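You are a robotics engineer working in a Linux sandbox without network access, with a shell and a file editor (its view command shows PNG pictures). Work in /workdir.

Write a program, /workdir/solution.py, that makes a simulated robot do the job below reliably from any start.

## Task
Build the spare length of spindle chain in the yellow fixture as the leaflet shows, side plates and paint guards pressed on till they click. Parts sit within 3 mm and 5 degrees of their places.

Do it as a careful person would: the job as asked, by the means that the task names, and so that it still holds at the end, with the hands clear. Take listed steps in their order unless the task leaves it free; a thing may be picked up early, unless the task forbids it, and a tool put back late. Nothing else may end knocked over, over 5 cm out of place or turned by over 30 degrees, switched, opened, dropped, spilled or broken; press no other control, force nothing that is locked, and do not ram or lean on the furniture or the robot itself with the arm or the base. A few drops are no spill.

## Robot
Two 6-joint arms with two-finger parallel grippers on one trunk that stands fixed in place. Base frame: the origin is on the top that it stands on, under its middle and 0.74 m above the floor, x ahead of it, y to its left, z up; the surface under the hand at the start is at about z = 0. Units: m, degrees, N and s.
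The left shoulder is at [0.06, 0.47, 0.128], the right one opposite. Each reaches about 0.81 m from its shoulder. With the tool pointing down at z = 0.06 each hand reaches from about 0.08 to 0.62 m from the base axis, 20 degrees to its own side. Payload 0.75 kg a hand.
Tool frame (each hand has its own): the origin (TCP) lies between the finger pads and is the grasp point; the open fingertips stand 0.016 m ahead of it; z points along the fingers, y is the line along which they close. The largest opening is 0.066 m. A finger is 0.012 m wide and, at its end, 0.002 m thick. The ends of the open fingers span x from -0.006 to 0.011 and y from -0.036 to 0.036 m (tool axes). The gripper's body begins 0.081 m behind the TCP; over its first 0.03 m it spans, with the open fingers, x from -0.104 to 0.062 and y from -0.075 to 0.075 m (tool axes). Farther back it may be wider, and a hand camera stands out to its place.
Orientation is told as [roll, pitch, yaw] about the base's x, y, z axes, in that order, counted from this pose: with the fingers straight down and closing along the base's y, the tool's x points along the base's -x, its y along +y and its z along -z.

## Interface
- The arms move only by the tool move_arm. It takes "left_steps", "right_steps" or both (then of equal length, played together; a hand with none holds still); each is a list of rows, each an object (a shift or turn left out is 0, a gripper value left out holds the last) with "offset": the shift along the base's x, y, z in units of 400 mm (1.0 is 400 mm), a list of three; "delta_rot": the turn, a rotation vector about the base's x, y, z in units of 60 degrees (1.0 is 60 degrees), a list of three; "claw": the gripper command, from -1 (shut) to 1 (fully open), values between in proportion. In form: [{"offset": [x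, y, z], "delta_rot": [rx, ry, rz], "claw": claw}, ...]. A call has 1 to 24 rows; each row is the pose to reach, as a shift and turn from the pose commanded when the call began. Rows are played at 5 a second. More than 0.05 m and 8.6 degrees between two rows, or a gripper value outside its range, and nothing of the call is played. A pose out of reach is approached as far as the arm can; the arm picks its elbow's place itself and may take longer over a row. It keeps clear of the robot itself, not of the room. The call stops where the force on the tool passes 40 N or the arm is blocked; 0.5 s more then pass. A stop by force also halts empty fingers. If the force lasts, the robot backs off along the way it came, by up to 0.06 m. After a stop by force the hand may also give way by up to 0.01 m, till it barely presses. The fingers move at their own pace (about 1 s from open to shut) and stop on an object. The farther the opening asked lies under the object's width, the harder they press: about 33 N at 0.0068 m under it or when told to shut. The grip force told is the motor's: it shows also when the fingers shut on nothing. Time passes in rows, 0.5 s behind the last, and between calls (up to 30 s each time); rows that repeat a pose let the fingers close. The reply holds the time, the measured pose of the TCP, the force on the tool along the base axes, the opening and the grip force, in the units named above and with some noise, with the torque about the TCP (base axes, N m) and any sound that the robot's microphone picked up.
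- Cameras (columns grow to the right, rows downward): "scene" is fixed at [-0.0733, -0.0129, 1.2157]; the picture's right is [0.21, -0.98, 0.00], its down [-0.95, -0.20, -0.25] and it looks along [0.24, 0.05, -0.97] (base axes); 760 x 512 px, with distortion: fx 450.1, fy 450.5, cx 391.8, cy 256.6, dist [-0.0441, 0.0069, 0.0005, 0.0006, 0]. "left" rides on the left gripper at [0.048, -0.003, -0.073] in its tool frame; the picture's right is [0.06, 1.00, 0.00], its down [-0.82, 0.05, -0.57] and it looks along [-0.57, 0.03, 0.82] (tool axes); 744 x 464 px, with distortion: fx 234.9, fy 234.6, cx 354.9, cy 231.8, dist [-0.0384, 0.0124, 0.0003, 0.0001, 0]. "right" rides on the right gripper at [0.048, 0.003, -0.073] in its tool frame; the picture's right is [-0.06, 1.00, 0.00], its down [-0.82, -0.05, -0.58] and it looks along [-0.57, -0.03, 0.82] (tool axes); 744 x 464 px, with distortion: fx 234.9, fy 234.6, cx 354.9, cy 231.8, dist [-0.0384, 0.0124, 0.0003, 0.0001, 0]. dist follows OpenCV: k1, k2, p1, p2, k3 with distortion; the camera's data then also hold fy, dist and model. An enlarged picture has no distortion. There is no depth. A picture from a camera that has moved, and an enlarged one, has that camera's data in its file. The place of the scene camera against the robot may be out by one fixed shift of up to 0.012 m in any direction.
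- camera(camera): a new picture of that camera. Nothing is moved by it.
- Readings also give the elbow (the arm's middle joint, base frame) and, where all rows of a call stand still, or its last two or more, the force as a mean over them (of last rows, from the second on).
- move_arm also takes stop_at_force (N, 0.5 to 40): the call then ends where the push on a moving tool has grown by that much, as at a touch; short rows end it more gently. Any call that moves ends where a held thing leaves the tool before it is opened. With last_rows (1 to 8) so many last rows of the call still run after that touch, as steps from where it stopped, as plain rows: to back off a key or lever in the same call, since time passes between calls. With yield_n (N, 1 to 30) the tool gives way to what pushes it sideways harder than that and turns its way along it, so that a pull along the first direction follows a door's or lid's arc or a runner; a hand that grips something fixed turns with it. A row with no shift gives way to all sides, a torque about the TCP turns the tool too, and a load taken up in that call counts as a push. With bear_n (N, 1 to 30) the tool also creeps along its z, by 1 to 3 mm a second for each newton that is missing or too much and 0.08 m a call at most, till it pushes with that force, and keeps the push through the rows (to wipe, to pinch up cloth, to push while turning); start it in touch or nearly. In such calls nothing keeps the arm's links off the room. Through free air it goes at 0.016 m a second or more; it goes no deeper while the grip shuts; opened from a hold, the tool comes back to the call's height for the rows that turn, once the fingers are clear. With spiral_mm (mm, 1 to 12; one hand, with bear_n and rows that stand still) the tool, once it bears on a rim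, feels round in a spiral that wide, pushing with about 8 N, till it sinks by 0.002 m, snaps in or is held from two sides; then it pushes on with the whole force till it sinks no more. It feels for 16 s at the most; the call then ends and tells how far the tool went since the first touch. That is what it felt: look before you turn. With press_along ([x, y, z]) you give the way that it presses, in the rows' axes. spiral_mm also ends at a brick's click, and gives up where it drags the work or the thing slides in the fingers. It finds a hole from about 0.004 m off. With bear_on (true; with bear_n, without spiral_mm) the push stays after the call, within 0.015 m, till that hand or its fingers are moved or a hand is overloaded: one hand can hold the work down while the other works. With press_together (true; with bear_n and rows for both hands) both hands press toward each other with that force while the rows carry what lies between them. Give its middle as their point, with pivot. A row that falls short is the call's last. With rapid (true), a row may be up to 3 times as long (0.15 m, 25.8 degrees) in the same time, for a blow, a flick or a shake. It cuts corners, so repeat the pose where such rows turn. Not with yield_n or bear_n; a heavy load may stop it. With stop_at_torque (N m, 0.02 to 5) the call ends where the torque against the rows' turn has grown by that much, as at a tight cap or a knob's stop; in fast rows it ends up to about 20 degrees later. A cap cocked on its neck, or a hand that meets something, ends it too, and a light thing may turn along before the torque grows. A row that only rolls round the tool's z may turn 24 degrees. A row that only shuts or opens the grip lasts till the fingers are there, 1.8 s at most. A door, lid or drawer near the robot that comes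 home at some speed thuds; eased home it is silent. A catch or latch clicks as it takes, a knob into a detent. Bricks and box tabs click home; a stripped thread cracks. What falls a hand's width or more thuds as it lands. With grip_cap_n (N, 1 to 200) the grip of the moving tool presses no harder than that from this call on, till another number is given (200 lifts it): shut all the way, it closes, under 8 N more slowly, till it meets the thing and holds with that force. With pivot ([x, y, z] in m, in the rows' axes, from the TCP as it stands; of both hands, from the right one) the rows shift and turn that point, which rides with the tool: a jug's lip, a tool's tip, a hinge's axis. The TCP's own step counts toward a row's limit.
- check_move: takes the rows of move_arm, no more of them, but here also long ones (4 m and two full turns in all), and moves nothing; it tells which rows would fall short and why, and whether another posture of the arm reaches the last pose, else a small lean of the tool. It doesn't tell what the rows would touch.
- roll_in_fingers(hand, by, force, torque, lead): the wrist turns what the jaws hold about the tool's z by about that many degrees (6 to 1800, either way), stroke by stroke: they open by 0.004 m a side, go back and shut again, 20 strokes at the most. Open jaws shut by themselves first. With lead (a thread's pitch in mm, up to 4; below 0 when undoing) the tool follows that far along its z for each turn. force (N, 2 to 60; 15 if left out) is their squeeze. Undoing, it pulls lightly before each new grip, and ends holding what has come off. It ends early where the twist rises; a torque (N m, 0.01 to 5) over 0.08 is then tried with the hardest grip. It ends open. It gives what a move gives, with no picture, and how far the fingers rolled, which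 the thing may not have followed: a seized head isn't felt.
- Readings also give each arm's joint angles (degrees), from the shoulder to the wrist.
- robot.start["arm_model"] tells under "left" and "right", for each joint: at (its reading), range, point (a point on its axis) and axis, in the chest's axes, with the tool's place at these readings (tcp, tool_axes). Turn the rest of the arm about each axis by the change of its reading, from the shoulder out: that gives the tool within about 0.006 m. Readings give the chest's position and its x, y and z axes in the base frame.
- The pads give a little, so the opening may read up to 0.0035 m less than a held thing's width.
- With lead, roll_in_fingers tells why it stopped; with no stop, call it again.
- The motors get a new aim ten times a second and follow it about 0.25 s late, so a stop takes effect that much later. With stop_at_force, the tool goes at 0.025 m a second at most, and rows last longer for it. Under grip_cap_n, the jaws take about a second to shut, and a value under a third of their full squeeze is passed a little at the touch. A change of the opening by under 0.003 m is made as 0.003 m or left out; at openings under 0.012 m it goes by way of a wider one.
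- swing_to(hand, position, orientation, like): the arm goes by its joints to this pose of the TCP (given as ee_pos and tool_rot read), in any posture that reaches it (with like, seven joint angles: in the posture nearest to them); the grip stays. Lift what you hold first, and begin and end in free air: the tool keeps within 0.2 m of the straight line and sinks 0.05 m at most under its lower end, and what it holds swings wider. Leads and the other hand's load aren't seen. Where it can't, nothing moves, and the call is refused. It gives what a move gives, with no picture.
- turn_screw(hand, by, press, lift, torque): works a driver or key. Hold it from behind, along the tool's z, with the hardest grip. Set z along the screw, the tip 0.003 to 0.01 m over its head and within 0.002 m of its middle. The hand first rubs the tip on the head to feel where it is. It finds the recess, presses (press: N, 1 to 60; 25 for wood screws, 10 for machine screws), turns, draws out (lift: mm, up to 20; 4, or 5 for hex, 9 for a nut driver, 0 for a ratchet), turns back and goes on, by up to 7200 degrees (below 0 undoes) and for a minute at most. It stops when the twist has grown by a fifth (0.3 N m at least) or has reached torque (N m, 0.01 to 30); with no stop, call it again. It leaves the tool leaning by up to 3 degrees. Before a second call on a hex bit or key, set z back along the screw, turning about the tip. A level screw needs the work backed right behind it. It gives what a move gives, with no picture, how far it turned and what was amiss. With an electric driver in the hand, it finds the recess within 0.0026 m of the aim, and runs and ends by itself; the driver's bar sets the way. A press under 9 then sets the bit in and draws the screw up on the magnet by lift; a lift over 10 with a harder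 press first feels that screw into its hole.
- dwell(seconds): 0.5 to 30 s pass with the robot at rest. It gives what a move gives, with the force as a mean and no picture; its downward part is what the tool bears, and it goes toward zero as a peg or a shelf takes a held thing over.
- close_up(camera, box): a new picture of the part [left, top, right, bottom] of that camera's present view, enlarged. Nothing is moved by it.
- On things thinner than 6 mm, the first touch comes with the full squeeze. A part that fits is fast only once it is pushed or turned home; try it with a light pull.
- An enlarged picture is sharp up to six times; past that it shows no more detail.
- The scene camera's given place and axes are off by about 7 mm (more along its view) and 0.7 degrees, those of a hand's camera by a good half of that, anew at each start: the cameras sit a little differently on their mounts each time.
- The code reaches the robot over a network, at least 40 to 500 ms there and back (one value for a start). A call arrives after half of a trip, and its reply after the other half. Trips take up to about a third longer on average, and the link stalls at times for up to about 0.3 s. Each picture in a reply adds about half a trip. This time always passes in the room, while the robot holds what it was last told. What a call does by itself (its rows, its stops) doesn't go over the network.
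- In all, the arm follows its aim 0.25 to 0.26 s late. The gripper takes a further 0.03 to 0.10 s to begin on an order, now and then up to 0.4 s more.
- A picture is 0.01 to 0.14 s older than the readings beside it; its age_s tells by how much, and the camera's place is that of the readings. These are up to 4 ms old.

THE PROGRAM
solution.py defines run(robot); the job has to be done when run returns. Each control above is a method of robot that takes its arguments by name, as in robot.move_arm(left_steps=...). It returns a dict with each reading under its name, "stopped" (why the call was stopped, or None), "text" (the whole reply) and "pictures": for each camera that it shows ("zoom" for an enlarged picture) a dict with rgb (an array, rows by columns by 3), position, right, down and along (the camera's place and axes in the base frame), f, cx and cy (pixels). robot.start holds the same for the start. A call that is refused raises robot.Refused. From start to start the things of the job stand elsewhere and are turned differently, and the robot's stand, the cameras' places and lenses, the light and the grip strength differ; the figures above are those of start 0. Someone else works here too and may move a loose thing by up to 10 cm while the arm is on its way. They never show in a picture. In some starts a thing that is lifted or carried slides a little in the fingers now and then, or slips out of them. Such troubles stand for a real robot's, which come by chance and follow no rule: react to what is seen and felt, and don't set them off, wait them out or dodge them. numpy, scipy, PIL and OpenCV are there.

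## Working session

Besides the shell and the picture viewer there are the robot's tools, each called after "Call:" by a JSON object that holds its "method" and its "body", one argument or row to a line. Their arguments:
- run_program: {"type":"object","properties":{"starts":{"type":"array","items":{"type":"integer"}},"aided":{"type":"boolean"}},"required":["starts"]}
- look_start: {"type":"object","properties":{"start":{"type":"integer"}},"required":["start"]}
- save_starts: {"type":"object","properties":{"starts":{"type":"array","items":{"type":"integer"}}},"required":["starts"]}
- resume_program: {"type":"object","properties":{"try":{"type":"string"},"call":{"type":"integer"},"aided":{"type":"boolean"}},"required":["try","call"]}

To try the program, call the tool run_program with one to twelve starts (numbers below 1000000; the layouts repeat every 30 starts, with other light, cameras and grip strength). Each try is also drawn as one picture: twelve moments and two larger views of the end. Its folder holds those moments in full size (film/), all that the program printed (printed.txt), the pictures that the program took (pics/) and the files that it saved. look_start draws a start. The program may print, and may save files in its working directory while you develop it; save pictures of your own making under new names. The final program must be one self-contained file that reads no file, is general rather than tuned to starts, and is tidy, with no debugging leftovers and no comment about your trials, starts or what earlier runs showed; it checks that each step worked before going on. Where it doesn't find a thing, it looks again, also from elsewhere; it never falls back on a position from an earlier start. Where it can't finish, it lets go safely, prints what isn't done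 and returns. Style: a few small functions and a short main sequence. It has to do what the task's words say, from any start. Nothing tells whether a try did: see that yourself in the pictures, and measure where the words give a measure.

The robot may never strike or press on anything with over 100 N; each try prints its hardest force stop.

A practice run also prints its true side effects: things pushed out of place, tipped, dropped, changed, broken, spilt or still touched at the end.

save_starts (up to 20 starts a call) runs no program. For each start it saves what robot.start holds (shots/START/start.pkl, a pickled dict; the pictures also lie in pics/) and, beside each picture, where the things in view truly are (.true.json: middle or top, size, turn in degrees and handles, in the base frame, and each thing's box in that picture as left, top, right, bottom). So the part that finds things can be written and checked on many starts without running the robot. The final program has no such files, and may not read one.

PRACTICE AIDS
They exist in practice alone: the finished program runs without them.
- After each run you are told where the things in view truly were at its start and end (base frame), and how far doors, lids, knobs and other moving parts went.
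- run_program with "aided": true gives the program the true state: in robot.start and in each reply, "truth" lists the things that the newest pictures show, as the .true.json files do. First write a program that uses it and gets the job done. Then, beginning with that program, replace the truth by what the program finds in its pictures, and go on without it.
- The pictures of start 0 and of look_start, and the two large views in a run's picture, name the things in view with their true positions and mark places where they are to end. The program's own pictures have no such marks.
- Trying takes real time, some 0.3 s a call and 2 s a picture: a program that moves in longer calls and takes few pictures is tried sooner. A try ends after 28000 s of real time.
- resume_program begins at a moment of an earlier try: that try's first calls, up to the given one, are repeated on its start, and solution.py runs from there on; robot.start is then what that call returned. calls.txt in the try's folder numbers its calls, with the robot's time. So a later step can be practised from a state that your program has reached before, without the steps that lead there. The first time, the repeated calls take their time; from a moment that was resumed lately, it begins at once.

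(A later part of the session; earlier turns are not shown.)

```bash
cd /workdir && cat src/e_plan.py src/f_cell.py src/g_find.py
```

```text
from d_hand import *
# ---------------------------------------------------------------- keeping clear

LOWEST = np.array([-170, -60, -78, -110, 12, -172]) * DEG
HIGHEST = np.array([170, 68, 75, 110, 120, 172]) * DEG
RANDOM = np.random.default_rng(0)


def patch(a, b, c, d, across, along):
    """Balls (x, y, z, radius) that fill the patch between the rows a-b and c-d, given in mm."""
    return np.linspace(np.linspace(a, b, across), np.linspace(c, d, across), along).reshape(-1, 4) * MM


def row(a, b, count):
    return np.linspace(a, b, count) * MM


FINGER_BALLS = np.r_[patch((-2, .8, 14.7, 1.3), (6, .8, 14.7, 1.3), (-8, 8, -15, 6), (7, 9.5, -15, 7), 3, 7),
                     patch((-11, 10, -27, 8), (11, 11, -27, 9), (-17, 13, -60, 12), (19, 13, -52, 13), 3, 3)]
BODY_BALLS = np.r_[patch((-10, -60, -94, 25), (10, -60, -94, 25), (-10, 60, -94, 25), (10, 60, -94, 25), 2, 6),
                   row((52, 0, -79, 18), (30, 0, -95, 16), 2), row((-88, 0, -113, 35), (0, 0, -130, 33), 3)]
WRIST_BALLS = row((0, 0, -165, 32), (0, 0, -200, 34), 2)
FOREARM_BALLS = row((0, 0, 0, 42), (240, 0, 0, 32), 6)
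UPPER_BALLS = row((0, 0, 150, 32), (0, 0, 300, 38), 4)

TOP = [(np.eye(4), np.array([(300, 0, -101, 900, 1200, 100, 1)]) * MM)]
# The wall to the left, the feet of the arms and the camera's pole.
ROOM = [(np.eye(4), np.array([(300, 671, 400, 900, 100, 500, 1), (0, 0, 20, 0, 0, 45, 52)]
                             + [(60, y, 0, 0, 0, 80, 75) for y in (-470, 470)]
                             + [(60, y, -60, 0, 0, 0, 125) for y in (-470, 470)]) * MM),
        (pose(0.08 * Z, -17 * DEG * Y), np.array([(0, 0, 250, 0, 0, 250, 38)]) * MM)]
# What may stand on the table before it has been looked at.
UNSEEN = [(np.eye(4), np.array([(300, 0, 0, 400, 900, 100, 1), (550, 0, 0, 200, 900, 175, 1)]) * MM),
          (pose(0.45 * X), LEAFLET.boxes * (1, 1, 1, 1, 5, 1, 1))]


class Obstacles:
    """Rounded boxes, from pairs of a pose and the boxes in it."""

    def __init__(self, groups):
        backs = np.concatenate([inv(T @ pose(boxes[:, :3])) for T, boxes in groups])
        sizes = np.concatenate([boxes[:, 3:] for _, boxes in groups]).astype(np.float32)
        self.backs, self.half, self.rounding = backs[:, :3].transpose(1, 2, 0).astype(np.float32), sizes[:, :3].T, sizes[:, 3]

    def distance(self, points):
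        points = np.concatenate([points, np.ones_like(points[..., :1])], -1).astype(np.float32)
        squares = sum(np.maximum(abs(points @ self.backs[k]) - self.half[k], 0) ** 2 for k in range(3))
        return (np.sqrt(squares) - self.rounding).min(-1)

    def room(self, balls):
        return (self.distance(balls[..., :3]) - balls[..., 3]).min(-1)


def arm_boxes(hand):
    links = chain(hand.shoulder, hand.joints())
    return [(links[k], np.array(boxes) * MM) for k, boxes in
            ((1, [(0, 0, 150, 0, 0, 150, 45)]), (2, [(150, 0, 0, 150, 0, 0, 45)]), (6, [(-20, 0, -90, 60, 45, 80, 35)]))]


def balls_of(kind, T):
    """Balls that fill a thing's boxes at the pose T."""
    balls = []
    for box in kind.boxes:
        radius = max(box[6], 3 * MM)
        ticks = [np.linspace(c - h, c + h, int(np.ceil(1.3 * h / radius)) + 1) for c, h in zip(box[:3], box[3:6])]
        balls += [(*apply(T, point), radius) for point in np.stack(np.meshgrid(*ticks), -1).reshape(-1, 3)]
    return np.array(balls)


def clearance(hand, obstacles, q, gap, load=np.zeros((0, 4))):
    """The least distance of arm, hand and load from the obstacles and from one another, for each row of q."""
    links, finger = chain(hand.shoulder, q), FINGER_BALLS + (0, gap / 2, 0, 0)
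    groups = [(6, BODY_BALLS), (2, FOREARM_BALLS), (1, UPPER_BALLS), (6, np.r_[WRIST_BALLS, finger, finger * (1, -1, 1, 1), load])]
    places = [(links[k][:, None, :3, :3] @ balls[:, :3, None])[..., 0] + links[k][:, None, :3, 3] for k, balls in groups]
    outer = obstacles.distance(np.concatenate(places, 1)) - np.concatenate([balls[:, 3] for _, balls in groups])
    own = norm(places[0][:, :, None] - places[1][:, None], axis=3) - BODY_BALLS[:, 3, None] - FOREARM_BALLS[:, 3]
    return np.minimum(outer.min(1), own.min((1, 2)) + 0.01)


def strain(q):
    """How awkward postures are; infinite outside the range that is used."""
    room = np.minimum(q - LOWEST, HIGHEST - q)
    return np.where((room > 0).all(-1), 0.6 * np.exp(-room.clip(0) / (12 * DEG)).sum(-1), np.inf)


def find_path(hand, obstacles, goal, gap, load):
    """Rows of joint angles on a smooth, clear curve from where the arm is to the goal."""
    start = hand.joints()

    def curve(bend):
        return lambda t: start + np.outer(t, goal - start) + 3 * np.outer(t * (1 - t) ** 2, bend[0]) + 3 * np.outer(t * t * (1 - t), bend[1])

    ends = clearance(hand, obstacles, np.array([start, goal]), gap, load) - 0.002
    for margin, size in product((0.012, 0.008, 0.004), np.linspace(0, 1, 300)):
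        bend = [0.9 * size ** 0.6 * (RANDOM.uniform(0.2, 1) * np.array([0, -1, 0, 0, 0.7, 0]) + RANDOM.normal(size=6) * (.3, .1, .4, .5, .4, .8))
                + sign * (goal - start) / 3 * RANDOM.choice([0, 1]) for sign in (-1, 1)]
        path = curve(bend)
        q = path(np.linspace(0, 1, 20))
        if size and ((q < np.minimum(LOWEST, start) - 2 * DEG) | (q > np.maximum(HIGHEST, start) + 2 * DEG)).any():
            continue
        for count in (12, int(strides(hand.shoulder, q).sum() * 8) + 12):
            t = np.linspace(0, 1, count)
            gone = np.r_[0, np.cumsum(strides(hand.shoulder, path(t)))] * 0.048
            needed = margin * np.minimum(1, np.minimum(ends[0] / margin + 12 * gone, ends[1] / margin + 12 * (gone[-1] - gone)))
            if (clearance(hand, obstacles, path(t), gap, load) < needed).any():
                break
        else:
            return path(np.interp(eased(gone[-1] / 0.044) * gone[-1], gone, t))
    raise Trouble(f'no clear way for the {hand.side} arm')
from e_plan import *
# ---------------------------------------------------------------- the work place

# Tool places, turns about the vertical and tilts from which the table is looked over; the first is the arm's rest.
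VIEWPOINTS = {'left': [((0.31, 0.38, 0.26), 0, 0), ((0.26, 0.14, 0.25), 0, -12), ((0.20, 0.20, 0.25), 180, 5), ((0.27, 0.15, 0.21), -90, 10),
                       ((0.37, 0.22, 0.25), 0, 0), ((0.26, 0.22, 0.24), 80, -15)],
              'right': [((0.30, -0.47, 0.26), 0, 0), ((0.27, -0.10, 0.25), 0, -12), ((0.20, -0.12, 0.25), 180, 5), ((0.27, -0.13, 0.21), 90, 10),
                        ((0.40, -0.12, 0.26), 0, 12)]}
SIGHTING_FLOOR = np.diag(np.square([0.3 * MM] * 3 + [0.1 * DEG] * 3))


def tool_pose(place, yaw, tilt):
    return pose(place, yaw * DEG * Z) @ pose(turn=-tilt * DEG * Y) @ DOWN


class Thing:
    """seat is a part's pose on the fixture once it has been set in; it is loose till nothing more is to be done to it."""

    def __init__(self, kind, T):
        self.kind, self.pose, self.seat, self.loose = kind, T, None, True

    def middle(self):
        return apply(self.pose, self.kind.middle)


class Cell:
    """The robot and what is known of the things around it.

    vacated lists the kinds and poses of parts that are gone from there, upset the kinds of which one was lost."""

    def __init__(self, robot):
        self.hands = [Hand(robot, side) for side in ('left', 'right')]
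        self.fixture, self.things, self.sightings, self.fences, self.border = None, [], [], [], None
        self.vacated, self.upset = [], []

    def other(self, hand):
        return self.hands[hand is self.hands[0]]

    def all(self, kind):
        return [thing for thing in self.things if thing.kind is kind]

    def free(self, kind):
        return [thing for thing in self.all(kind) if thing.seat is None]

    def missing(self):
        return [kind for kind in NEEDED if len(self.all(kind)) < NEEDED[kind]]

    def lose(self, thing):
        self.things.remove(thing)
        self.vacated.append((thing.kind, thing.pose))
        self.upset.append(thing.kind)

    def seats(self, step):
        """The poses that a step of the leaflet has still to fill."""
        taken = [thing.seat[0, 3] for thing in self.all(step.kind) if thing.seat is not None]
        return [self.fixture.pose @ pose((u * MM, 0, step.height * MM)) for u in step.places if all(abs(u * MM - t) > 0.01 for t in taken)]

    def cover(self):
        """The tall things, which may hide others."""
        return [(thing.kind.solids, thing.pose) for thing in self.things if thing.kind in SPINDLES]

    def standing(self, without=()):
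        """The boxes of all that stands on the table."""
        return ROOM + self.fences + [(thing.pose, thing.kind.boxes) for thing in self.things if thing not in without]

    def obstacles(self, hand, without=None, arms=True):
        unseen = [] if all(self.all(kind) for kind in STANDS) else UNSEEN
        return Obstacles(TOP + self.standing((without, hand.held)) + unseen + (arm_boxes(self.other(hand)) if arms else []))

    def move(self, hand, goal, gap=None):
        """Takes the tool to the goal on a clear way, the other arm having gone to its rest."""
        self.rest(self.other(hand))
        self.travel(hand, goal, gap)

    def resting(self, hand):
        return norm(hand.miss(tool_pose(*VIEWPOINTS[hand.side][0]), np.zeros(3))) < 0.05

    def rest(self, hand):
        if not self.resting(hand):
            self.travel(hand, tool_pose(*VIEWPOINTS[hand.side][0]))

    def travel(self, hand, goal, gap=None):
        hand.lag = np.zeros(6)
        slid = [hand.in_hand, hand.in_hand @ pose(-0.015 * Z)] if hand.held else []
        load = np.concatenate([np.zeros((0, 4))] + [balls_of(hand.held.kind, T) for T in slid])
        hand.play(find_path(hand, self.obstacles(hand), joints_for(hand.shoulder, goal), max(hand.gap, gap or 0), load), gap)

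    def sight(self, view, T, weight):
        """Notes where a view shows the fixture."""
        self.sightings.append((view.hand, view.joints, inv(view.camera()) @ T, inv(inv(weight + 1e-3 * np.eye(6)) + SIGHTING_FLOOR)))

    def calibrate(self, rounds=3):
        """Finds the arms' errors and the fixture's place that explain all sightings best."""
        x = np.r_[twist(self.fixture.pose)[[0, 1, 5]], self.hands[0].errors, self.hands[1].errors]
        prior = np.diag(np.r_[0.0, 0, 0, ARM_SPREAD ** -2, ARM_SPREAD ** -2])
        for _ in range(rounds):
            trials = x + 1e-6 * np.eye(len(x) + 1, len(x), -1)
            fixtures, A, b = pose(trials[:, :3] * (1, 1, 0), trials[:, :3] * Z), prior.copy(), -prior @ x
            for hand, read, seen, weight in self.sightings:
                errors = np.split(trials[:, 3:], 2, axis=1)[self.hands.index(hand)]
                misses = twist(inv(hand.camera(read, errors) @ seen) @ fixtures)
                J, W = (misses[1:] - misses[0]).T * 1e6, weight / (1 + misses[0] @ weight @ misses[0] / 12)
                A, b = A + J.T @ W @ J, b - J.T @ W @ misses[0]
            x = x + np.linalg.solve(A, b)
        self.fixture.pose = pose(x[:3] * (1, 1, 0), x[:3] * Z)
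        self.hands[0].errors, self.hands[1].errors = np.split(x[3:], 2)


def find_fingertips(hand):
    """Sets where the camera sits on the hand from a picture of the open fingers."""
    view = hand.look(apply(hand.tool(), np.array([(0, -50, 16), (0, 50, 16), (25, 0, 16), (-15, 0, 0)]) * MM))
    fingers, view.fingers, tool = view.fingers, [], view.camera() @ inv(hand.mount())
    T, score, _ = fit([view], fingers, tool, [4 * MM] * 3 + [1e-4] * 3, np.array([12, 6, 3, 1]) * MM)
    hand.shift = hand.shift - (inv(tool) @ T)[:3, 3]
    return score
from f_cell import *
# ---------------------------------------------------------------- finding things

LEVEL = np.array([10 * MM, 10 * MM, 1 * MM, 0.01, 0.01, 0.3])


def nearest_turn(kind, T, like):
    """Of the poses that look the same as T, the one nearest to like."""
    options = T @ kind.turns
    return options[norm(twist(inv(like) @ options)[:, 3:], axis=1).argmin()]


def area(x_low, x_high, y_low, y_high):
    return (TABLE[..., 0] > x_low) & (TABLE[..., 0] < x_high) & (TABLE[..., 1] > y_low) & (TABLE[..., 1] < y_high)


def register(cell, views):
    """Finds the fixture in the views, and by it the errors of the arms."""
    known = len(cell.sightings)
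    for view in views:
        guesses = [cell.fixture.pose] if cell.fixture else []
        if not any(sighting[0] is view.hand for sighting in cell.sightings):
            guesses += matches(top_view([view], 12 * MM), FIXTURE, np.eye(4), area(0.1, 0.42, -0.2, 0.3), 2)
        fits = [fit([view], FIXTURE.solids, T, [0.02] * 3 + [0.06] * 3, np.array([20, 12, 6, 3]) * MM) for T in guesses]
        T, score, weight = max(fits, key=lambda found: found[1], default=(None, 0, None))
        if score > 0.55:
            cell.fixture = cell.fixture or Thing(FIXTURE, T)
            cell.sight(view, nearest_turn(FIXTURE, T, cell.fixture.pose), weight)
            cell.calibrate()
    if cell.fixture:
        del cell.sightings[known:]
        for view in views:
            T, score, weight = fit([view], FIXTURE.solids, cell.fixture.pose, [0.005] * 3 + [0.02] * 3, np.array([8, 4, 2]) * MM)
            if score > 0.55:
                cell.sight(view, T, weight)
        cell.calibrate()


def examine(views, kind, T, cover=()):
    """Lays a thing that rests near T on the views; returns its pose and how good the match is, up to 1."""
    good = [view for view in views if view.shows(apply(inv(view.camera()) @ T, kind.points)).mean() > 0.3
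            and norm(view.camera()[:3, 3] - T[:3, 3]) < 2.2 * view.camera()[2, 3]]
    T, score, _ = fit(good, kind.solids, T, LEVEL, np.array([9, 5, 2]) * MM, cover, level_frame(kind, T))
    colour = score - agreement(good, BLACK_SPINDLE, T, cover) if kind is SILVER_SPINDLE else agreement(good, kind, T, cover)
    return T, (score + colour) / 2 * (1 if len(good) > 1 else 0.85)


def free_cells(cell):
    """The cells of the table that are ours and on which nothing known stands."""
    free = Obstacles(cell.standing()).distance(TABLE[::2, ::2] + 10 * MM * Z) > 4 * MM
    return free.repeat(2, 0).repeat(2, 1)[:len(TABLE), :TABLE.shape[1]] & (TABLE[..., 1] > cell.border - 0.02)


def find_border(cell, top):
    """Fences off what lies beyond the yellow line to the right."""
    yellow = top[..., 2].mean(0) * (TABLE[0, :, 1] < -0.15)
    cell.border = TABLE[0, yellow.argmax(), 1] if yellow.max() > 0.25 else TABLE[0, 0, 1]
    boxes = np.array([(450, -125, 0, 270, 100, 25, 1), (450, -150, 0, 270, 100, 95, 1), (620, -150, 0, 120, 100, 260, 1)])
    cell.fences = [(pose(cell.border * Y), boxes * MM)]


def find_stand(cell, views, top, kind, allowed, before):
    """Adds the rack, the tray or the leaflet; if the views do not show it, it stays where it was known before."""
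    found = [examine(views, kind, T, cell.cover()) for T in before + matches(top, kind, np.eye(4), allowed & free_cells(cell), 3)]
    for T, _ in sorted(found, key=lambda match: -match[1])[:1]:
        found += [examine(views, kind, T @ pose(way * np.ptp(kind.points, axis=0) / 15), cell.cover()) for way in (X, -X, Y, -Y)]
    T, quality = max(found + [(T, 0.36) for T in before], key=lambda match: match[1], default=(None, 0))
    if quality > 0.35:
        cell.things.append(Thing(kind, T))
        cell.things[-1].quality = quality  #DEV


def slots(cell):
    """The kinds and poses of the parts that the tray and the rack may hold."""
    return ([(SIDE_PLATE, tray.pose @ pose((0, v * MM, 20 * MM))) for tray in cell.all(TRAY) for v in TRAY_ROWS]
            + [(kind, rack.pose @ pose((u * MM, 0, 10 * MM))) for rack in cell.all(RACK) for u in RACK_PEGS for kind in SPINDLES])


def find_parts(cell, views, likely, possible):
    """Adds the parts that the views show near the guesses, the best matches first, till their numbers are full.

    Likely places need less evidence, and places that a part was seen to have left need more."""
    found = []
    for k, (kind, guess) in enumerate(likely + possible):
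        if kind in cell.missing():
            T, quality = examine(views, kind, guess, cell.cover())
            left = any(other is kind and norm(apply(T, kind.middle) - apply(was, kind.middle)) < 0.015 for other, was in cell.vacated)
            found.append((kind, T, quality + 0.12 * (k < len(likely)) - 0.12 * left))
    cell.found = getattr(cell, 'found', []) + found  #DEV
    for kind, T, quality in sorted(found, key=lambda match: -match[2]):
        others = Obstacles(ROOM + [(thing.pose, thing.kind.boxes) for other in NEEDED for thing in cell.free(other)])
        if quality > 0.42 and kind in cell.missing() and others.room(balls_of(kind, T)) > -3 * MM:
            cell.things.append(Thing(kind, T))
            cell.things[-1].quality = quality  #DEV


def take_stock(cell, views):
    """Finds all anew that is not yet on the fixture."""
    top, known = top_view(views, 5 * MM), [(thing.kind, thing.pose) for thing in cell.things if thing.seat is None]
    if cell.border is None:
        find_border(cell, top)
    cell.things = [cell.fixture] + [thing for thing in cell.things if thing.seat is not None]
    for kind, allowed in zip(STANDS, (area(0.2, 0.7, -1, 1), area(0, 0.5, -1, 1), area(0.4, 0.7, -0.2, 0.55))):
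        find_stand(cell, views, top, kind, allowed, [T for other, T in known if other is kind])
    find_parts(cell, views, [slot for slot in slots(cell) if slot[0] not in cell.upset], [])
    free, guesses = free_cells(cell), cell.vacated[-2:]
    for kind in cell.missing():
        allowed = free & ((abs(TABLE[..., 1] - cell.border) > 0.012) | (kind is not SIDE_PLATE))
        rests = kind.rests if kind in cell.upset else kind.rests[:kind in (PIN_LINK, ROLLER_LINK, GUARD)]
        guesses += [(kind, T) for rest in rests for T in matches(top, kind, rest, allowed, 10)]
    find_parts(cell, views, known + [slot for slot in slots(cell) if slot[0] in cell.upset], guesses)
    return top  #DEV


def look_over(cell, hand, scatter):
    """Pictures from the hand's viewpoints, shifted by up to scatter and raised where something stands in the way."""
    views = []
    for place, yaw, tilt in VIEWPOINTS[hand.side][1:] + VIEWPOINTS[hand.side][:hand.side == 'left']:
        shifts = scatter * RANDOM.uniform(-1, 1, (20, 3))
        goals = np.array([tool_pose(np.add(place, (dx, dy, 0.004 * k)), yaw + 500 * turn, tilt) for k, (dx, dy, turn) in enumerate(shifts)])
        q = joints_for(hand.shoulder, goals)
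        good = np.isfinite(strain(q)) & (clearance(hand, cell.obstacles(hand, arms=False), q, OPEN) > 0.015)
        if good.any():
            cell.move(hand, goals[good][0], OPEN)
            if not hand.shift.any():
                find_fingertips(hand)
            views.append(hand.look())
    return views


def survey(cell):
    """Looks the table over, and again from elsewhere if something is not found."""
    views = []
    for again in (bool(cell.fixture), True):
        views += [view for hand in cell.hands for view in look_over(cell, hand, 0.06 * again)]
        if not all(any(sighting[0] is hand for sighting in cell.sightings) for hand in cell.hands):
            register(cell, views)
        if cell.fixture:
            take_stock(cell, views)
            note('stock', [(thing.kind.name[:3], *np.round(thing.middle() * 1000).astype(int).tolist(), round(float(getattr(thing, 'quality', 0)), 2)) for thing in cell.things if thing.seat is None])  #DEV
            dump((cell, views), 'survey%d.pkl' % cell.hands[0].robot.n)  #DEV
            if not cell.missing() and all(cell.all(kind) for kind in STANDS):
                return
```

```bash
cd /workdir && cat src/h_take.py src/i_set.py src/j_main.py
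```

```text
from g_find import *
# ---------------------------------------------------------------- taking a part

AWKWARD = 6.0
IN_FINGERS = np.array([2 * MM, 0.7 * MM, 2 * MM, 0.03, 0.06, 0.03])


def efforts(cell, hand, thing, poses, tool, gap):
    """How awkward and how tight it is to bring the tool down on a thing at each of the poses; infinite where it can't be done.

    Also returns, for each pose, the one that looks alike and is the easiest."""
    options = np.array(poses)[:, None] @ thing.kind.turns
    tools, heights = options @ tool, np.array([0, 0.012, 0.03, thing.kind.rise])
    level = (abs(tools[..., 2, 1]) < 0.135) & (tools[..., 2, 2] < 0)
    costs, least, best = np.full(level.shape, np.inf), np.full(len(poses), np.inf), options[:, 0].copy()
    stack = raised(tools[level], heights[:, None])
    stretch = norm(stack[..., :3, 3] - HAND * stack[..., :3, 2] - hand.shoulder, axis=-1)
    if (stretch < 0.595).any():
        costs[level] = np.where(stretch < 0.595, strain(joints_for(hand.shoulder, stack)), np.inf).max(0)
        obstacles = cell.obstacles(hand, thing, arms=False)
        for i, k in zip(*np.unravel_index(costs.argsort(None), costs.shape)):
            if costs[i, k] + 0.1 < least[i]:
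                q = joints_for(hand.shoulder, raised(tools[i, k], heights))
                room = clearance(hand, obstacles, q, gap).min()
                cost = costs[i, k] + 3 * np.exp(-room / (3 * MM)) if room > 0.5 * MM else np.inf
                if cost < least[i]:
                    least[i], best[i] = cost, options[i, k]
    return least, best


class Plan:
    """Which hand takes a thing with which hold, and the poses of the thing at the start and at the goal."""

    def __init__(self, cost=np.inf, thing=None, hand=None, hold=None, start=None, goal=None):
        self.cost, self.thing, self.hand, self.hold, self.start, self.goal = cost, thing, hand, hold, start, goal


def best_plan(cell, things, goals, holds, onward=0.0):
    """The easiest way to bring one of the things to one of the goals; onward adds a cost for each goal."""
    best = Plan()
    for hold in sorted(holds, key=lambda hold: hold.cost):
        for hand, thing in product(cell.hands, things):
            if hold.cost + np.min(onward) < best.cost:
                (taking,), (start,) = efforts(cell, hand, thing, [thing.pose], hold.tool, hold.opening)
                if hold.cost + taking + np.min(onward) < best.cost:
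                    setting, ends = efforts(cell, hand, thing, goals, hold.tool, hold.opening)
                    costs = hold.cost + taking + setting + onward
                    if costs.min() < best.cost:
                        best = Plan(costs.min(), thing, hand, hold, start, ends[costs.argmin()])
    return best


def free_places(cell, thing, rests, count=120):
    """Poses chosen by chance in which the thing could rest on the table, clear of all else."""
    places = RANDOM.uniform((0.08, cell.border + 0.04, 0), (0.45, 0.4, 0), (5 * count, 3))
    poses = pose(places, np.outer(RANDOM.uniform(-np.pi, np.pi, len(places)), Z)) @ np.array(rests)[RANDOM.integers(len(rests), size=len(places))]
    balls = balls_of(thing.kind, np.eye(4))
    ground = Obstacles(cell.standing([thing]))
    return [T for T in poses if ground.room(np.c_[apply(T, balls[:, :3]), balls[:, 3]]) > 0.02][:count]


def find_detour(cell, later, thing, goals):
    """A plan to lay a thing where it can be taken to one of the goals, once the cell is as it will be later."""
    kind, places = thing.kind, free_places(cell, thing, thing.kind.rests[:1])
    ways = [(hold.cost + efforts(later, hand, thing, goals, hold.tool, hold.opening)[0].min(), hand, hold)
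            for hand, hold in product(cell.hands, kind.holds)]
    onward = np.min([cost + efforts(later, hand, thing, places, hold.tool, hold.opening)[0]
                     for cost, hand, hold in sorted(ways, key=lambda way: way[0])[:4]], axis=0)
    best = onward.argsort()[:25]
    return best_plan(cell, [thing], np.array(places)[best], kind.holds + kind.spare, onward[best])


def around(kind, T, margin):
    return np.concatenate([apply(T, kind.points) + d * margin for d in (X, -X, Y, -Y)])


def spot(hand, thing, reach, spread, cover=()):
    """Sets the pose of a thing that should be near from a close picture, and tells whether it is there."""
    view = hand.look(around(thing.kind, thing.pose, reach[0] * MM))
    T, score, _ = fit([view], thing.kind.solids, thing.pose, spread, np.array(reach) * MM, cover, level_frame(thing.kind, thing.pose))
    note('spot', thing.kind.name, score, view=view, items=[(thing.kind, T)], step=six(inv(thing.pose) @ T))  #DEV
    thing.pose = T if score > 0.3 else thing.pose
    return score > 0.3


def take(cell, plan):
    """Looks at the thing from above and from close by, grips it and lifts it."""
    hand, thing, hold, kind = plan.hand, plan.thing, plan.hold, plan.thing.kind
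    note('TAKE', kind.name, hand.side, (kind.holds + kind.spare).index(hold), plan.cost, thing.middle() * 1000, plan.goal[:3, 3] * 1000)  #DEV
    thing.pose = plan.start
    cell.move(hand, raised(thing.pose @ hold.tool, kind.rise), hold.opening)
    for height, reach in ((0.012, (12, 6, 3, 1.5)), (0, (4, 2, 1))):
        if not spot(hand, thing, reach, [5 * MM, 5 * MM, 2 * MM, 0.01, 0.01, 0.1]):
            cell.lose(thing)
            raise Trouble(f'a {kind.name} is not where it was')
        hand.line(raised(thing.pose @ hold.tool, height), 0.012)
    hand.set_gap(0)
    note('gripped', hand.gap * 1000, miss=six(inv(thing.pose @ hold.tool) @ hand.tool()))  #DEV
    if not hold.width - 4.5 * MM < hand.gap < hold.width + 2 * MM:
        hand.set_gap(hold.opening)
        hand.lift(kind.rise)
        cell.lose(thing)
        raise Trouble(f'the fingers missed a {kind.name}')
    hand.held, hand.in_hand = thing, inv(hand.tool()) @ thing.pose
    hand.in_hand[1, 3] -= apply(hand.in_hand, hold.contact)[1]
    cell.vacated.append((kind, thing.pose))
    hand.lift(kind.rise)
    note('lifted', hand.gap * 1000)  #DEV


def let_go(hand):
    thing, hand.held = hand.held, None
    thing.pose = hand.tool() @ hand.in_hand
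    hand.set_gap(hand.gap + 9 * MM)
    hand.lift(thing.kind.rise)


def lay_down(cell, hand, goal):
    """Lays what the hand holds on the table."""
    thing = hand.held
    cell.move(hand, raised(goal, thing.kind.rise) @ inv(hand.in_hand))
    find_in_fingers(hand, hand.look(around(thing.kind, hand.part(), 0.02)), (), True)
    hand.line(raised(goal, 8 * MM) @ inv(hand.in_hand), 0.012)
    hand.line(raised(goal, -2 * MM) @ inv(hand.in_hand), 0.004)
    note('laid', F=hand.force(), off=six(inv(goal) @ hand.part()))  #DEV
    let_go(hand)
    thing.pose = goal


def find_in_fingers(hand, view, cover, widely):
    """Sets the pose of the held part in the fingers, in which it may have slid or turned."""
    if hand.gap < 2 * MM:
        raise Trouble(f'a {hand.held.kind.name} has slipped out of the fingers')
    tool, kind, tips = hand.tool(), hand.held.kind, pose(10 * MM * Z)
    guesses = [hand.in_hand]
    if widely:
        guesses += [inv(tool) @ raised(hand.part(), -drop * MM) for drop in (7, 16, 25, 34)[:4 if kind in SPINDLES else 1]]
        guesses += [tips @ pose(turn=turn * DEG * Y) @ inv(tips) @ hand.in_hand for turn in (-14, 14)]
    spread, reach = IN_FINGERS * (1 + widely), np.array((6, 3, 1.5, 1) if widely else (3, 1.5, 1)) * MM
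    fits = [fit([view], kind.solids, tool @ T, spread, reach, cover, inv(T) @ tips) for T in guesses]
    best = np.argmax([score + 0.04 * (k == 0) for k, (_, score, _) in enumerate(fits)])
    note('  in fingers', np.array([f[1] for f in fits]) * 10, best, six(inv(tool) @ fits[best][0] @ inv(hand.in_hand)), hand.gap * 1000)  #DEV
    if fits[best][1] > 0.28:
        hand.in_hand = inv(tool) @ fits[best][0]
    elif not widely:
        find_in_fingers(hand, view, cover, True)
from h_take import *
# ---------------------------------------------------------------- setting a part in

NEAR_SEAT = np.array([(-50, -32, 0), (50, 32, 0), (-50, 32, 0), (50, -32, 0)]) * MM
PUSHES = (10, 15, 20, 25, 29, 33, 36, 39, 46)


def built(cell, seat):
    """The solids of the fixture and of what sits in it, as seen from a seat."""
    things = [(FIXTURE, np.eye(4))] + [(thing.kind, thing.seat) for thing in cell.things if thing.seat is not None]
    return [solid.at(inv(seat) @ T) for kind, T in things for solid in kind.solids]


def find_seat(view, kind, solids, goal, cover, reach):
    """Where the view shows the seat that should be at the goal. A guard's seat is the tip of a spindle, which may lean."""
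    goal, score, _ = fit([view], solids, goal, [2 * MM] * 3 + [0.01] * 3, np.array(reach) * MM, cover)
    if kind is GUARD:
        spindle = [solid.at(pose(-118 * MM * Z)) for solid in BLACK_SPINDLE.solids]
        tip, seen, _ = fit([view], spindle, goal, [2 * MM, 2 * MM, 0.5 * MM, 0.01, 0.01, 1e-4], np.array([8, 4, 2, 1]) * MM, cover)
        note('  tip', seen, six(inv(goal) @ tip))  #DEV
        goal = pose(tip[:3, 3] - goal[:3, 3]) @ goal if seen > 0.45 else goal
    note('  seat', score)  #DEV
    return goal


def measure(hand, solids, goal, widely=False):
    """Finds the held part in the fingers and returns the pose of its seat, both from one picture."""
    kind = hand.held.kind
    view = hand.look(np.r_[around(kind, hand.part(), (6 + 8 * widely) * MM), apply(goal, NEAR_SEAT)])
    find_in_fingers(hand, view, [(solids, goal)], widely)
    seen = find_seat(view, kind, solids, goal, [(kind.solids, hand.part())], (6, 3, 1.5, 1)[not widely:])
    note('measure', view=view, items=[(kind, hand.part()), (solids, seen)], seat=six(inv(goal) @ seen), off=six(inv(seen) @ hand.part()))  #DEV
    return seen


def height(hand, goal):
    """How far the held part is above the goal, in mm."""
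    return (hand.part() - goal)[2, 3] / MM


def slide_down(hand, step, goal):
    """Lowers the part from just above its way in, gently at first."""
    hand.lift((step.entry - 7 - height(hand, goal)) * MM, 0.003)
    note('entered', off=six(inv(goal) @ hand.part()), F=hand.force())  #DEV
    if step.kind is PIN_LINK:
        if height(hand, goal) > 1.5:
            hand.feel_in()
            note('SPIRAL', off=six(inv(goal) @ hand.part()), F=hand.force())  #DEV
    elif height(hand, goal) < step.entry - 3:
        hand.lift((-3 - height(hand, goal)) * MM, 0.005, stop_at_force=12)
        note('down', off=six(inv(goal) @ hand.part()), F=hand.force(), stop=hand.reply['stopped'])  #DEV


def set_in(cell, plan, step):
    """Carries the held part over its seat, lowers it in by sight and lets go."""
    hand, goal, seat = plan.hand, plan.goal, inv(cell.fixture.pose) @ plan.goal
    solids = built(cell, seat)
    cell.move(hand, raised(goal, max(step.kind.rise, (step.entry + 25) * MM)) @ inv(hand.in_hand))
    for attempt in range(5):
        goal = measure(hand, solids, goal, widely=True)
        q = joints_for(hand.shoulder, raised(plan.goal, np.array([0, step.entry * MM])) @ inv(hand.in_hand))
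        if np.isinf(strain(q)).any() or clearance(hand, cell.obstacles(hand), q, hand.gap).min() < -2 * MM:
            raise Trouble(f'a {step.kind.name} sits askew in the fingers')
        hand.line(raised(goal, (step.entry + 6) * MM) @ inv(hand.in_hand), 0.008)
        goal = measure(hand, solids, goal)
        aside = np.r_[RANDOM.uniform(-1.2, 1.2, 2) * (attempt > 1), step.entry + 2.5] * MM
        hand.settle(pose(aside) @ goal @ inv(hand.in_hand), hand.in_hand[:3, 3], step.aim * MM)
        hand.clicked = False
        slide_down(hand, step, goal)
        goal = measure(hand, solids, goal)
        if height(hand, goal) < step.proud or hand.clicked:
            let_go(hand)
            return check_seated(cell, plan, solids, goal, seat)
        note('RETRY')  #DEV
        hand.lift((step.entry + 12 - height(hand, goal)) * MM, 0.006)
    raise Trouble(f'a {step.kind.name} does not go in')


def check_seated(cell, plan, solids, goal, seat):
    """Makes sure that the part which was let go sits in its place."""
    thing, kind = plan.thing, plan.thing.kind
    view = plan.hand.look(around(kind, goal, 0.03))
    goal = find_seat(view, kind, solids, goal, [(kind.solids, goal)], (4, 2, 1))
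    T, score, _ = fit([view], kind.solids, goal, [2 * MM] * 3 + [0.05] * 3, np.array([6, 3, 1.5, 1]) * MM, [(solids, goal)])
    off = inv(goal) @ T
    note('PLACED', kind.name, score, view=view, items=[(kind, T), (solids, goal)], off=six(off))  #DEV
    thing.pose = plan.goal @ off
    amiss = norm(off[:2, 3]) > 3 * MM or off[2, 3] > (3 + 2 * (kind is GUARD)) * MM or off[2, 2] < np.cos(7 * DEG)
    if not plan.hand.clicked and (amiss if score > 0.3 else kind is not GUARD):
        raise Trouble(f'a {kind.name} does not sit in its place')
    thing.pose, thing.seat, thing.loose = plan.goal, seat, kind.presses is not None and not plan.hand.clicked


def plan_press(cell, thing):
    """The hand, and its pose on the thing, that can press it with the least strain."""
    tools, ways = (thing.kind.turns[:, None] @ thing.kind.presses).reshape(-1, 4, 4), []
    for hand in cell.hands:
        q = joints_for(hand.shoulder, raised(thing.pose @ tools, np.array([[0], [0.025]])))
        costs = strain(q).max(0) + norm(bend(q[0], 30), axis=1) / (3 * DEG) + 4 * np.exp(-(q[1, :, 2] - LOWEST[2]) / (15 * DEG))
        ways += [(cost, hand, tool, q[:, k]) for k, (cost, tool) in enumerate(zip(costs, tools)) if cost < np.inf]
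    for cost, hand, tool, q in sorted(ways, key=lambda way: way[0]):
        if clearance(hand, cell.obstacles(hand, thing, arms=False), q, 0).min() > 2.5 * MM:
            note('PRESS', thing.kind.name, hand.side, cost, q[0] / DEG, bend(q[0], 30) / DEG)  #DEV
            return hand, tool
    raise Trouble(f'no hand can press a {thing.kind.name}')


def press(cell, thing):
    """Presses a part down with the shut fingertips, harder and harder, till it clicks."""
    hand, tool = plan_press(cell, thing)
    seen, others = Thing(thing.kind, thing.pose), [(other.kind.solids, other.pose) for other in cell.things if other.seat is not None and other is not thing]
    cell.move(hand, raised(thing.pose @ tool, 0.025), 0)
    for above, reach in ((8 * MM, (8, 4, 2, 1)), (2 * MM, (3, 1.5, 1))):
        if not spot(hand, seen, reach, [3 * MM, 3 * MM, 2 * MM, 0.01, 0.01, 0.01], others) and above > 5 * MM:
            cell.lose(thing)
            raise Trouble(f'a {thing.kind.name} is not seen in its place')
        hand.line(raised(seen.pose @ tool, above), 0.008)
    hand.settle(raised(seen.pose @ tool, 2 * MM), 16 * MM * Z, 1.2 * MM)
    hand.clicked = False
    hand.lift(-4 * MM, 0.003)
    touch, q = hand.aim, hand.read
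    for before, force in zip((0,) + PUSHES, PUSHES):
        hand.follow(touch + bend(q, [(before + force) / 2, force, force]), stop_at_force=40)
        note('push', force, off=six(inv(seen.pose @ tool) @ hand.tool()), F=hand.force(), heard=hand.reply.get('heard'), stop=hand.reply['stopped'])  #DEV
        if hand.clicked or hand.aim is None or norm(hand.miss(seen.pose @ tool, 16 * MM * Z)) > 0.014:
            break
    if hand.aim is not None:
        hand.follow(touch + bend(q, force * np.array([0.6, 0.3, 0])))
    hand.lift(0.03)
    if not hand.clicked:
        raise Trouble(f'a {thing.kind.name} has not clicked')
    thing.loose = False
from i_set import *
# ---------------------------------------------------------------- the job


def foreseen(cell):
    """The cell as it will be when only the guards are left."""
    later = copy(cell)
    later.things = ([thing for thing in cell.things if thing.kind in (FIXTURE, GUARD, *STANDS) or thing.seat is not None]
                    + [Thing(step.kind, T) for step in LEAFLET_STEPS[:-1] for T in cell.seats(step)])
    return later


def move_aside(cell, later, things, goals):
    """Lays one of the things where it is easier to take; tells whether there was a way to."""
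    plan = min((find_detour(cell, later, thing, goals) for thing in things), key=lambda plan: plan.cost, default=Plan())
    if plan.hand:
        take(cell, plan)
        lay_down(cell, plan.hand, plan.goal)
    return bool(plan.hand)


def free_a_guard(cell):
    """Moves a guard that the chain would box in; tells whether there was one."""
    later = foreseen(cell)
    boxed = [guard for guard in cell.all(GUARD) if best_plan(later, [guard], [guard.pose], GUARD.holds + GUARD.spare).cost > AWKWARD]
    return move_aside(cell, later, boxed, cell.seats(LEAFLET_STEPS[-1]))


def advance(cell, step):
    """Does the next thing that a step of the leaflet needs."""
    for thing in cell.all(step.kind):
        if thing.seat is not None and thing.loose:
            return press(cell, thing)
    if step.kind in cell.missing() or not all(cell.all(kind) for kind in STANDS):
        survey(cell)
    if not cell.free(step.kind):
        raise Trouble(f'a {step.kind.name} is not to be found')
    if step.kind is not GUARD and free_a_guard(cell):
        return
    plan = best_plan(cell, cell.free(step.kind), cell.seats(step), step.kind.holds)
    if plan.cost > AWKWARD and move_aside(cell, cell, cell.free(step.kind), cell.seats(step)):
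        return
    if not plan.hand:
        raise Trouble(f'no hand can bring a {step.kind.name} to its place')
    take(cell, plan)
    set_in(cell, plan, step)


def recover(cell):
    """Lifts the hands clear, lays down what they still hold and takes them to their rests."""
    for hand in cell.hands:
        if hand.held:
            hand.set_gap(0)
            if hand.gap < 2 * MM:
                cell.lose(hand.held)
                hand.held = None
        if clearance(hand, cell.obstacles(hand), hand.joints()[None], hand.gap)[0] < 0.02:
            hand.lift(0.04)
        if hand.held:
            costs, places = efforts(cell, hand, hand.held, free_places(cell, hand.held, hand.held.kind.rests), inv(hand.in_hand), hand.gap + 9 * MM)
            if costs.min() == np.inf:
                raise Trouble(f'no place to lay a {hand.held.kind.name} down')
            lay_down(cell, hand, places[costs.argmin()])
    for hand in cell.hands[::-1]:
        cell.rest(hand)


def persist(cell, done, action, tries=9):
    """Repeats an action till its work is done, recovering from what goes wrong; tells whether it was done."""
    failed = False
    while tries > 0 and not done():
        dump(cell, 'cell%d.pkl' % cell.hands[0].robot.n)  #DEV
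        try:
            if failed:
                recover(cell)
            failed = False
            action()
        except (Trouble, cell.hands[0].robot.Refused) as trouble:
            print('Trying again:', trouble)
            note('TROUBLE', trouble)  #DEV
            failed = True
        tries -= 1 if failed else 0.15
    return done()


def left_to_do(cell, step):
    return len(step.places) - sum(not thing.loose for thing in cell.all(step.kind))


def run(robot):
    robot = start(robot)  #DEV
    cell = Cell(robot)
    cell = resumed(robot) or cell  #DEV
    if persist(cell, lambda: cell.fixture, lambda: survey(cell), 1.5):
        for step in LEAFLET_STEPS:
            if not persist(cell, lambda: not left_to_do(cell, step), lambda: advance(cell, step)):
                break
    persist(cell, lambda: all(not hand.held and cell.resting(hand) for hand in cell.hands), lambda: recover(cell), 4)
    undone = [f'{left_to_do(cell, step)} x {step.kind.name}' for step in LEAFLET_STEPS if left_to_do(cell, step)]
    print('Not done: ' + ', '.join(undone) if undone else 'The chain is built.')
```

```bash
cd /workdir && cat dev/hooks.py dev/u.py dev/ed.py src/build.py; ls runs/017_start1 | head -50; ls dev
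```

```text
# ---- dev hooks
import pickle, time, sys, os, io, traceback
np.set_printoptions(linewidth=200,suppress=True,precision=2)
class Log:
    def __init__(s,robot,n=0):
        s._r=robot; s.start=robot.start; s.n=n; s.Refused=robot.Refused; s.t=robot.start['time']
        s._add('start',{},robot.start)
    def _add(s,name,kw,r):
        q={k:v for k,v in r.items() if k!='pictures'}; s.t=r.get('time',s.t)
        q['pictures']={c:{a:b for a,b in p.items() if a!='rgb'} for c,p in r.get('pictures',{}).items()}
        with open('log.pkl','ab') as f: pickle.dump((s.n,name,kw,q,time.time()),f)
    def __getattr__(s,name):
        f=getattr(s._r,name)
        def g(**kw):
            s.n+=1
            r=f(**kw); s._add(name,kw,r); return r
        return g
KINDS={k.name:k for k in list(globals().values()) if isinstance(k,Kind)}
class _P(pickle.Pickler):
    def persistent_id(s,o):
        if isinstance(o,Kind): return ('kind',o.name)
        if isinstance(o,Log): return ('robot',)
        if isinstance(o,type) and o.__module__==__name__: return ('class',o.__name__)
    def reducer_override(s,o):
        if type(o).__module__==__name__ and not isinstance(o,type):
            d={k:v for k,v in o.__dict__.items() if k not in ('likeness','log','reply','found')}
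            return object.__new__,(type(o),),d
        return NotImplemented
def dump(obj,path,mode='wb'):
    with open(path,mode) as f: _P(f).dump(obj)
def undump(path,robot=None,many=False):
    class U(pickle.Unpickler):
        def persistent_load(s,p): return KINDS[p[1]] if p[0]=='kind' else robot if p[0]=='robot' else globals()[p[1]]
    out=[]
    with open(path,'rb') as f:
        while True:
            try: out.append(U(f).load())
            except EOFError: return out if many else out[0]
_look=Hand.look
def look(self,points=None):
    v=_look(self,points); v.n=self.robot.n; v.name='%03d_%s'%(v.n,self.side if points is None else 'zoom'); return v
Hand.look=look
def six(T): return twist(T)/([MM]*3+[DEG]*3)
def fmt(a):
    if isinstance(a,np.ndarray): return '['+' '.join('%.1f'%x for x in a.ravel())+']'
    return '%.2f'%a if isinstance(a,(float,np.floating)) else str(a)
ROBOT=[None]
def note(*a,view=None,items=None,**k):
    r=ROBOT[0]
    if r is None: return
    with open('notes.txt','a') as f: print(r.n,'%.0fs'%r.t,*map(fmt,a),*[f'{x}={fmt(y)}' for x,y in k.items()],file=f)
    if view is not None:
        im=np.clip(np.exp(view.log)-12,0,255); im=(255*(im/255)**.7).astype(np.uint8); eye=inv(view.camera())
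        items=[(getattr(s,'solids',s),T) for s,T in items]
        for n,(solids,T) in enumerate(items):
            for p in outline(view,solids,eye@T,[(s,eye@t) for s,t in items[:n]],7)[1]:
                cv2.circle(im,tuple(np.round(p*16).astype(int)),14,[(255,0,0),(0,0,255),(255,0,255)][n%3],-1,cv2.LINE_AA,4)
        cv2.imwrite('o%04d.jpg'%view.n,im[...,::-1]); dump((view,[(s if len(s)<12 else None,T) for s,T in items]),'views.pkl','ab')
def start(robot):
    robot=ROBOT[0]=Log(robot); return robot
RESUME={}
def resumed(robot):
    if robot.start['time']<1: return None
    d,robot.n=RESUME[int(os.getcwd().split('start')[-1])]; cell=undump(f'/workdir/runs/{d}/cell{robot.n}.pkl',robot)
    for h in cell.hands: h.note(robot.start)
    return cell
import sys; sys.path.insert(0,'/workdir/src')
import glob,pickle,json,time
import numpy as np,cv2
from PIL import Image
from tools import load,readlog,hcat
np.set_printoptions(linewidth=220,suppress=True,precision=2)
class Fake:
    def __init__(s,d):
        s.log=readlog(d); s.start=s.log[0][3]
def rgb(view): return np.clip(np.exp(view.log)-12,0,255).astype(np.uint8)
def overlay(M,view,items,k=1,gain=1.0):
    im=cv2.resize(rgb(view),None,fx=k,fy=k,interpolation=cv2.INTER_CUBIC); eye=np.linalg.inv(view.camera())
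    if gain!=1: im=(255*(im/255.)**(1/gain)).astype(np.uint8)
    for n,(solids,T) in enumerate(items):
        cover=[(s,eye@t) for j,(s,t) in enumerate(items) if j!=n]
        for p in M.outline(view,solids,eye@T,cover,spacing=5/k)[1]:
            cv2.circle(im,tuple(np.round(((p+.5)*k-.5)*16).astype(int)),9,[(255,0,0),(255,0,255),(0,0,255)][n%3],-1,cv2.LINE_AA,4)
    return im
def picfiles(d):
    ns=[l[0] for l in readlog(d) if l[1] in ('camera','close_up')]
    fs=sorted(glob.glob(d+'/pics/*.png'),key=lambda f:int(f.split('/')[-1].split('_')[0]))
    fs=fs[len(fs)-len(ns):]
    return dict(zip(ns,fs))
def restore(d,views):
    P=picfiles(d)
    for v in views:
        v.log=np.log(cv2.GaussianBlur(np.array(Image.open(P[v.n]).convert('RGB')).astype(np.float32),(0,0),0.7)+12)
def truth(n):
    out={}
    for f in glob.glob(f'/workdir/shots/{n}/pics/*.true.json'):
        j=json.load(open(f)); j=j if isinstance(j,list) else j.get('things',j)
        for t in j: out[(t['name'],tuple(t['centre']))]=t
    return list(out.values())
def grid(ims,cols,w=None):
    if w: ims=[cv2.resize(i,(w,int(i.shape[0]*w/i.shape[1])),interpolation=cv2.INTER_AREA) for i in ims]
    h=max(i.shape[0] for i in ims); w=max(i.shape[1] for i in ims); W=np.zeros((h*((len(ims)+cols-1)//cols),w*cols,3),np.uint8)
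    for k,i in enumerate(ims): W[k//cols*h:k//cols*h+i.shape[0],k%cols*w:k%cols*w+i.shape[1]]=i
    Image.fromarray(W).save('/workdir/pics/m.png')
def moves(M,d):
    """list of (n, side, aims[rows,6], read_before, read_after, reply, kw)"""
    out=[]; aim={}; read={}
    def rd(r,s): return M.joints_for(sh[s],M.pose(r[s+'_ee_pos'],M.Rotation.from_euler('xyz',r[s+'_tool_rot'],degrees=True).as_rotvec())@M.DOWN)
    sh={'left':np.array([.06,.47,.128]),'right':np.array([.06,-.47,.128])}
    for n,name,kw,r,_ in readlog(d):
        if name=='start':
            for s in sh: read[s]=rd(r,s)
        if name=='swing_to':
            s=kw['hand']; aim[s]=M.pose(kw['position'],M.Rotation.from_euler('xyz',kw['orientation'],degrees=True).as_rotvec())@M.DOWN; read[s]=rd(r,s)
        if name=='move_arm':
            for s in sh:
                if s+'_steps' in kw:
                    Ts=[]
                    for row in kw[s+'_steps']:
                        T=M.pose(turn=np.array(row.get('delta_rot',[0,0,0]))*60*M.DEG)@aim[s]; T[:3,3]=aim[s][:3,3]+np.array(row.get('offset',[0,0,0]))*.4; Ts.append(T)
                    q=M.joints_for(sh[s],np.array([aim[s]]+Ts)); aim[s]=Ts[-1]; a=rd(r,s); out.append((n,s,q,read[s],a,r,kw)); read[s]=a
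    return out
def sub(f,a,b):
    f='/workdir/src/'+f; s=open(f).read(); assert s.count(a)==1,(f,a,s.count(a)); open(f,'w').write(s.replace(a,b))
import glob,re,sys
src=''
for f in sorted(glob.glob('/workdir/src/[a-z]_*.py')):
    t=re.sub(r'^from [a-z]_\w+ import \*\n','',open(f).read(),flags=re.M).strip('\n')
    if len(sys.argv)==1:
        t=re.sub(r'^.*#DEV.*\n?','',t,flags=re.M); t=re.sub(r'\n\n\n(?= )','\n\n',t); t=re.sub(r'\n{4,}','\n\n\n',t).strip('\n')
    src+=t+'\n\n\n'
src=src.rstrip('\n')+'\n'
if len(sys.argv)>1: src+='\n\n'+open('/workdir/dev/hooks.py').read()+(open(sys.argv[1]).read() if sys.argv[1]!='-' else '')
open('/workdir/solution.py','w').write(src); compile(src,'solution.py','exec'); print(src.count('\n'),'lines')
calls.txt
cell0.pkl
cell112.pkl
cell114.pkl
cell157.pkl
cell175.pkl
cell193.pkl
cell212.pkl
cell226.pkl
cell247.pkl
cell259.pkl
cell27.pkl
cell278.pkl
cell288.pkl
cell308.pkl
cell327.pkl
cell346.pkl
cell366.pkl
cell387.pkl
cell404.pkl
cell431.pkl
cell449.pkl
cell463.pkl
cell477.pkl
cell48.pkl
cell496.pkl
cell510.pkl
cell525.pkl
cell541.pkl
cell555.pkl
cell569.pkl
cell583.pkl
cell597.pkl
cell613.pkl
cell629.pkl
cell70.pkl
cell90.pkl
film
film.png
log.pkl
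notes.txt
o0030.jpg
o0032.jpg
o0037.jpg
o0039.jpg
o0045.jpg
o0048.jpg
o0051.jpg
o0053.jpg
o0059.jpg
__pycache__
ba.py
ba2.py
base.py
cal.pkl
e1.py
ed.py
hooks.py
jarm.py
kin.py
mock.py
mont.py
src_017
src_before_rewrite
sv0.pkl
sv1.pkl
sv10.pkl
sv12.pkl
sv13.pkl
sv15.pkl
sv16.pkl
sv18.pkl
sv2.pkl
sv6.pkl
sv7.pkl
sv9.pkl
t1.py
t10.py
t11.py
t12.py
t13.py
t14.py
t15.py
t16.py
t17.py
t18.py
t19.py
t2.py
t20.py
t21.py
t22.py
t23.py
t24.py
t25.py
t26.py
t27.py
t28.py
t29.py
t3.py
t30.py
t31.py
t32.py
t33.py
t34.py
t35.py
t36.py
t37.py
t38.py
t39.py
t4.py
t5.py
t6.py
t7.py
t8.py
t9.py
tools.py
u.py
vis.py
x1.py
x2.py
x3.py
x4.py
x5.py
x6.py
```

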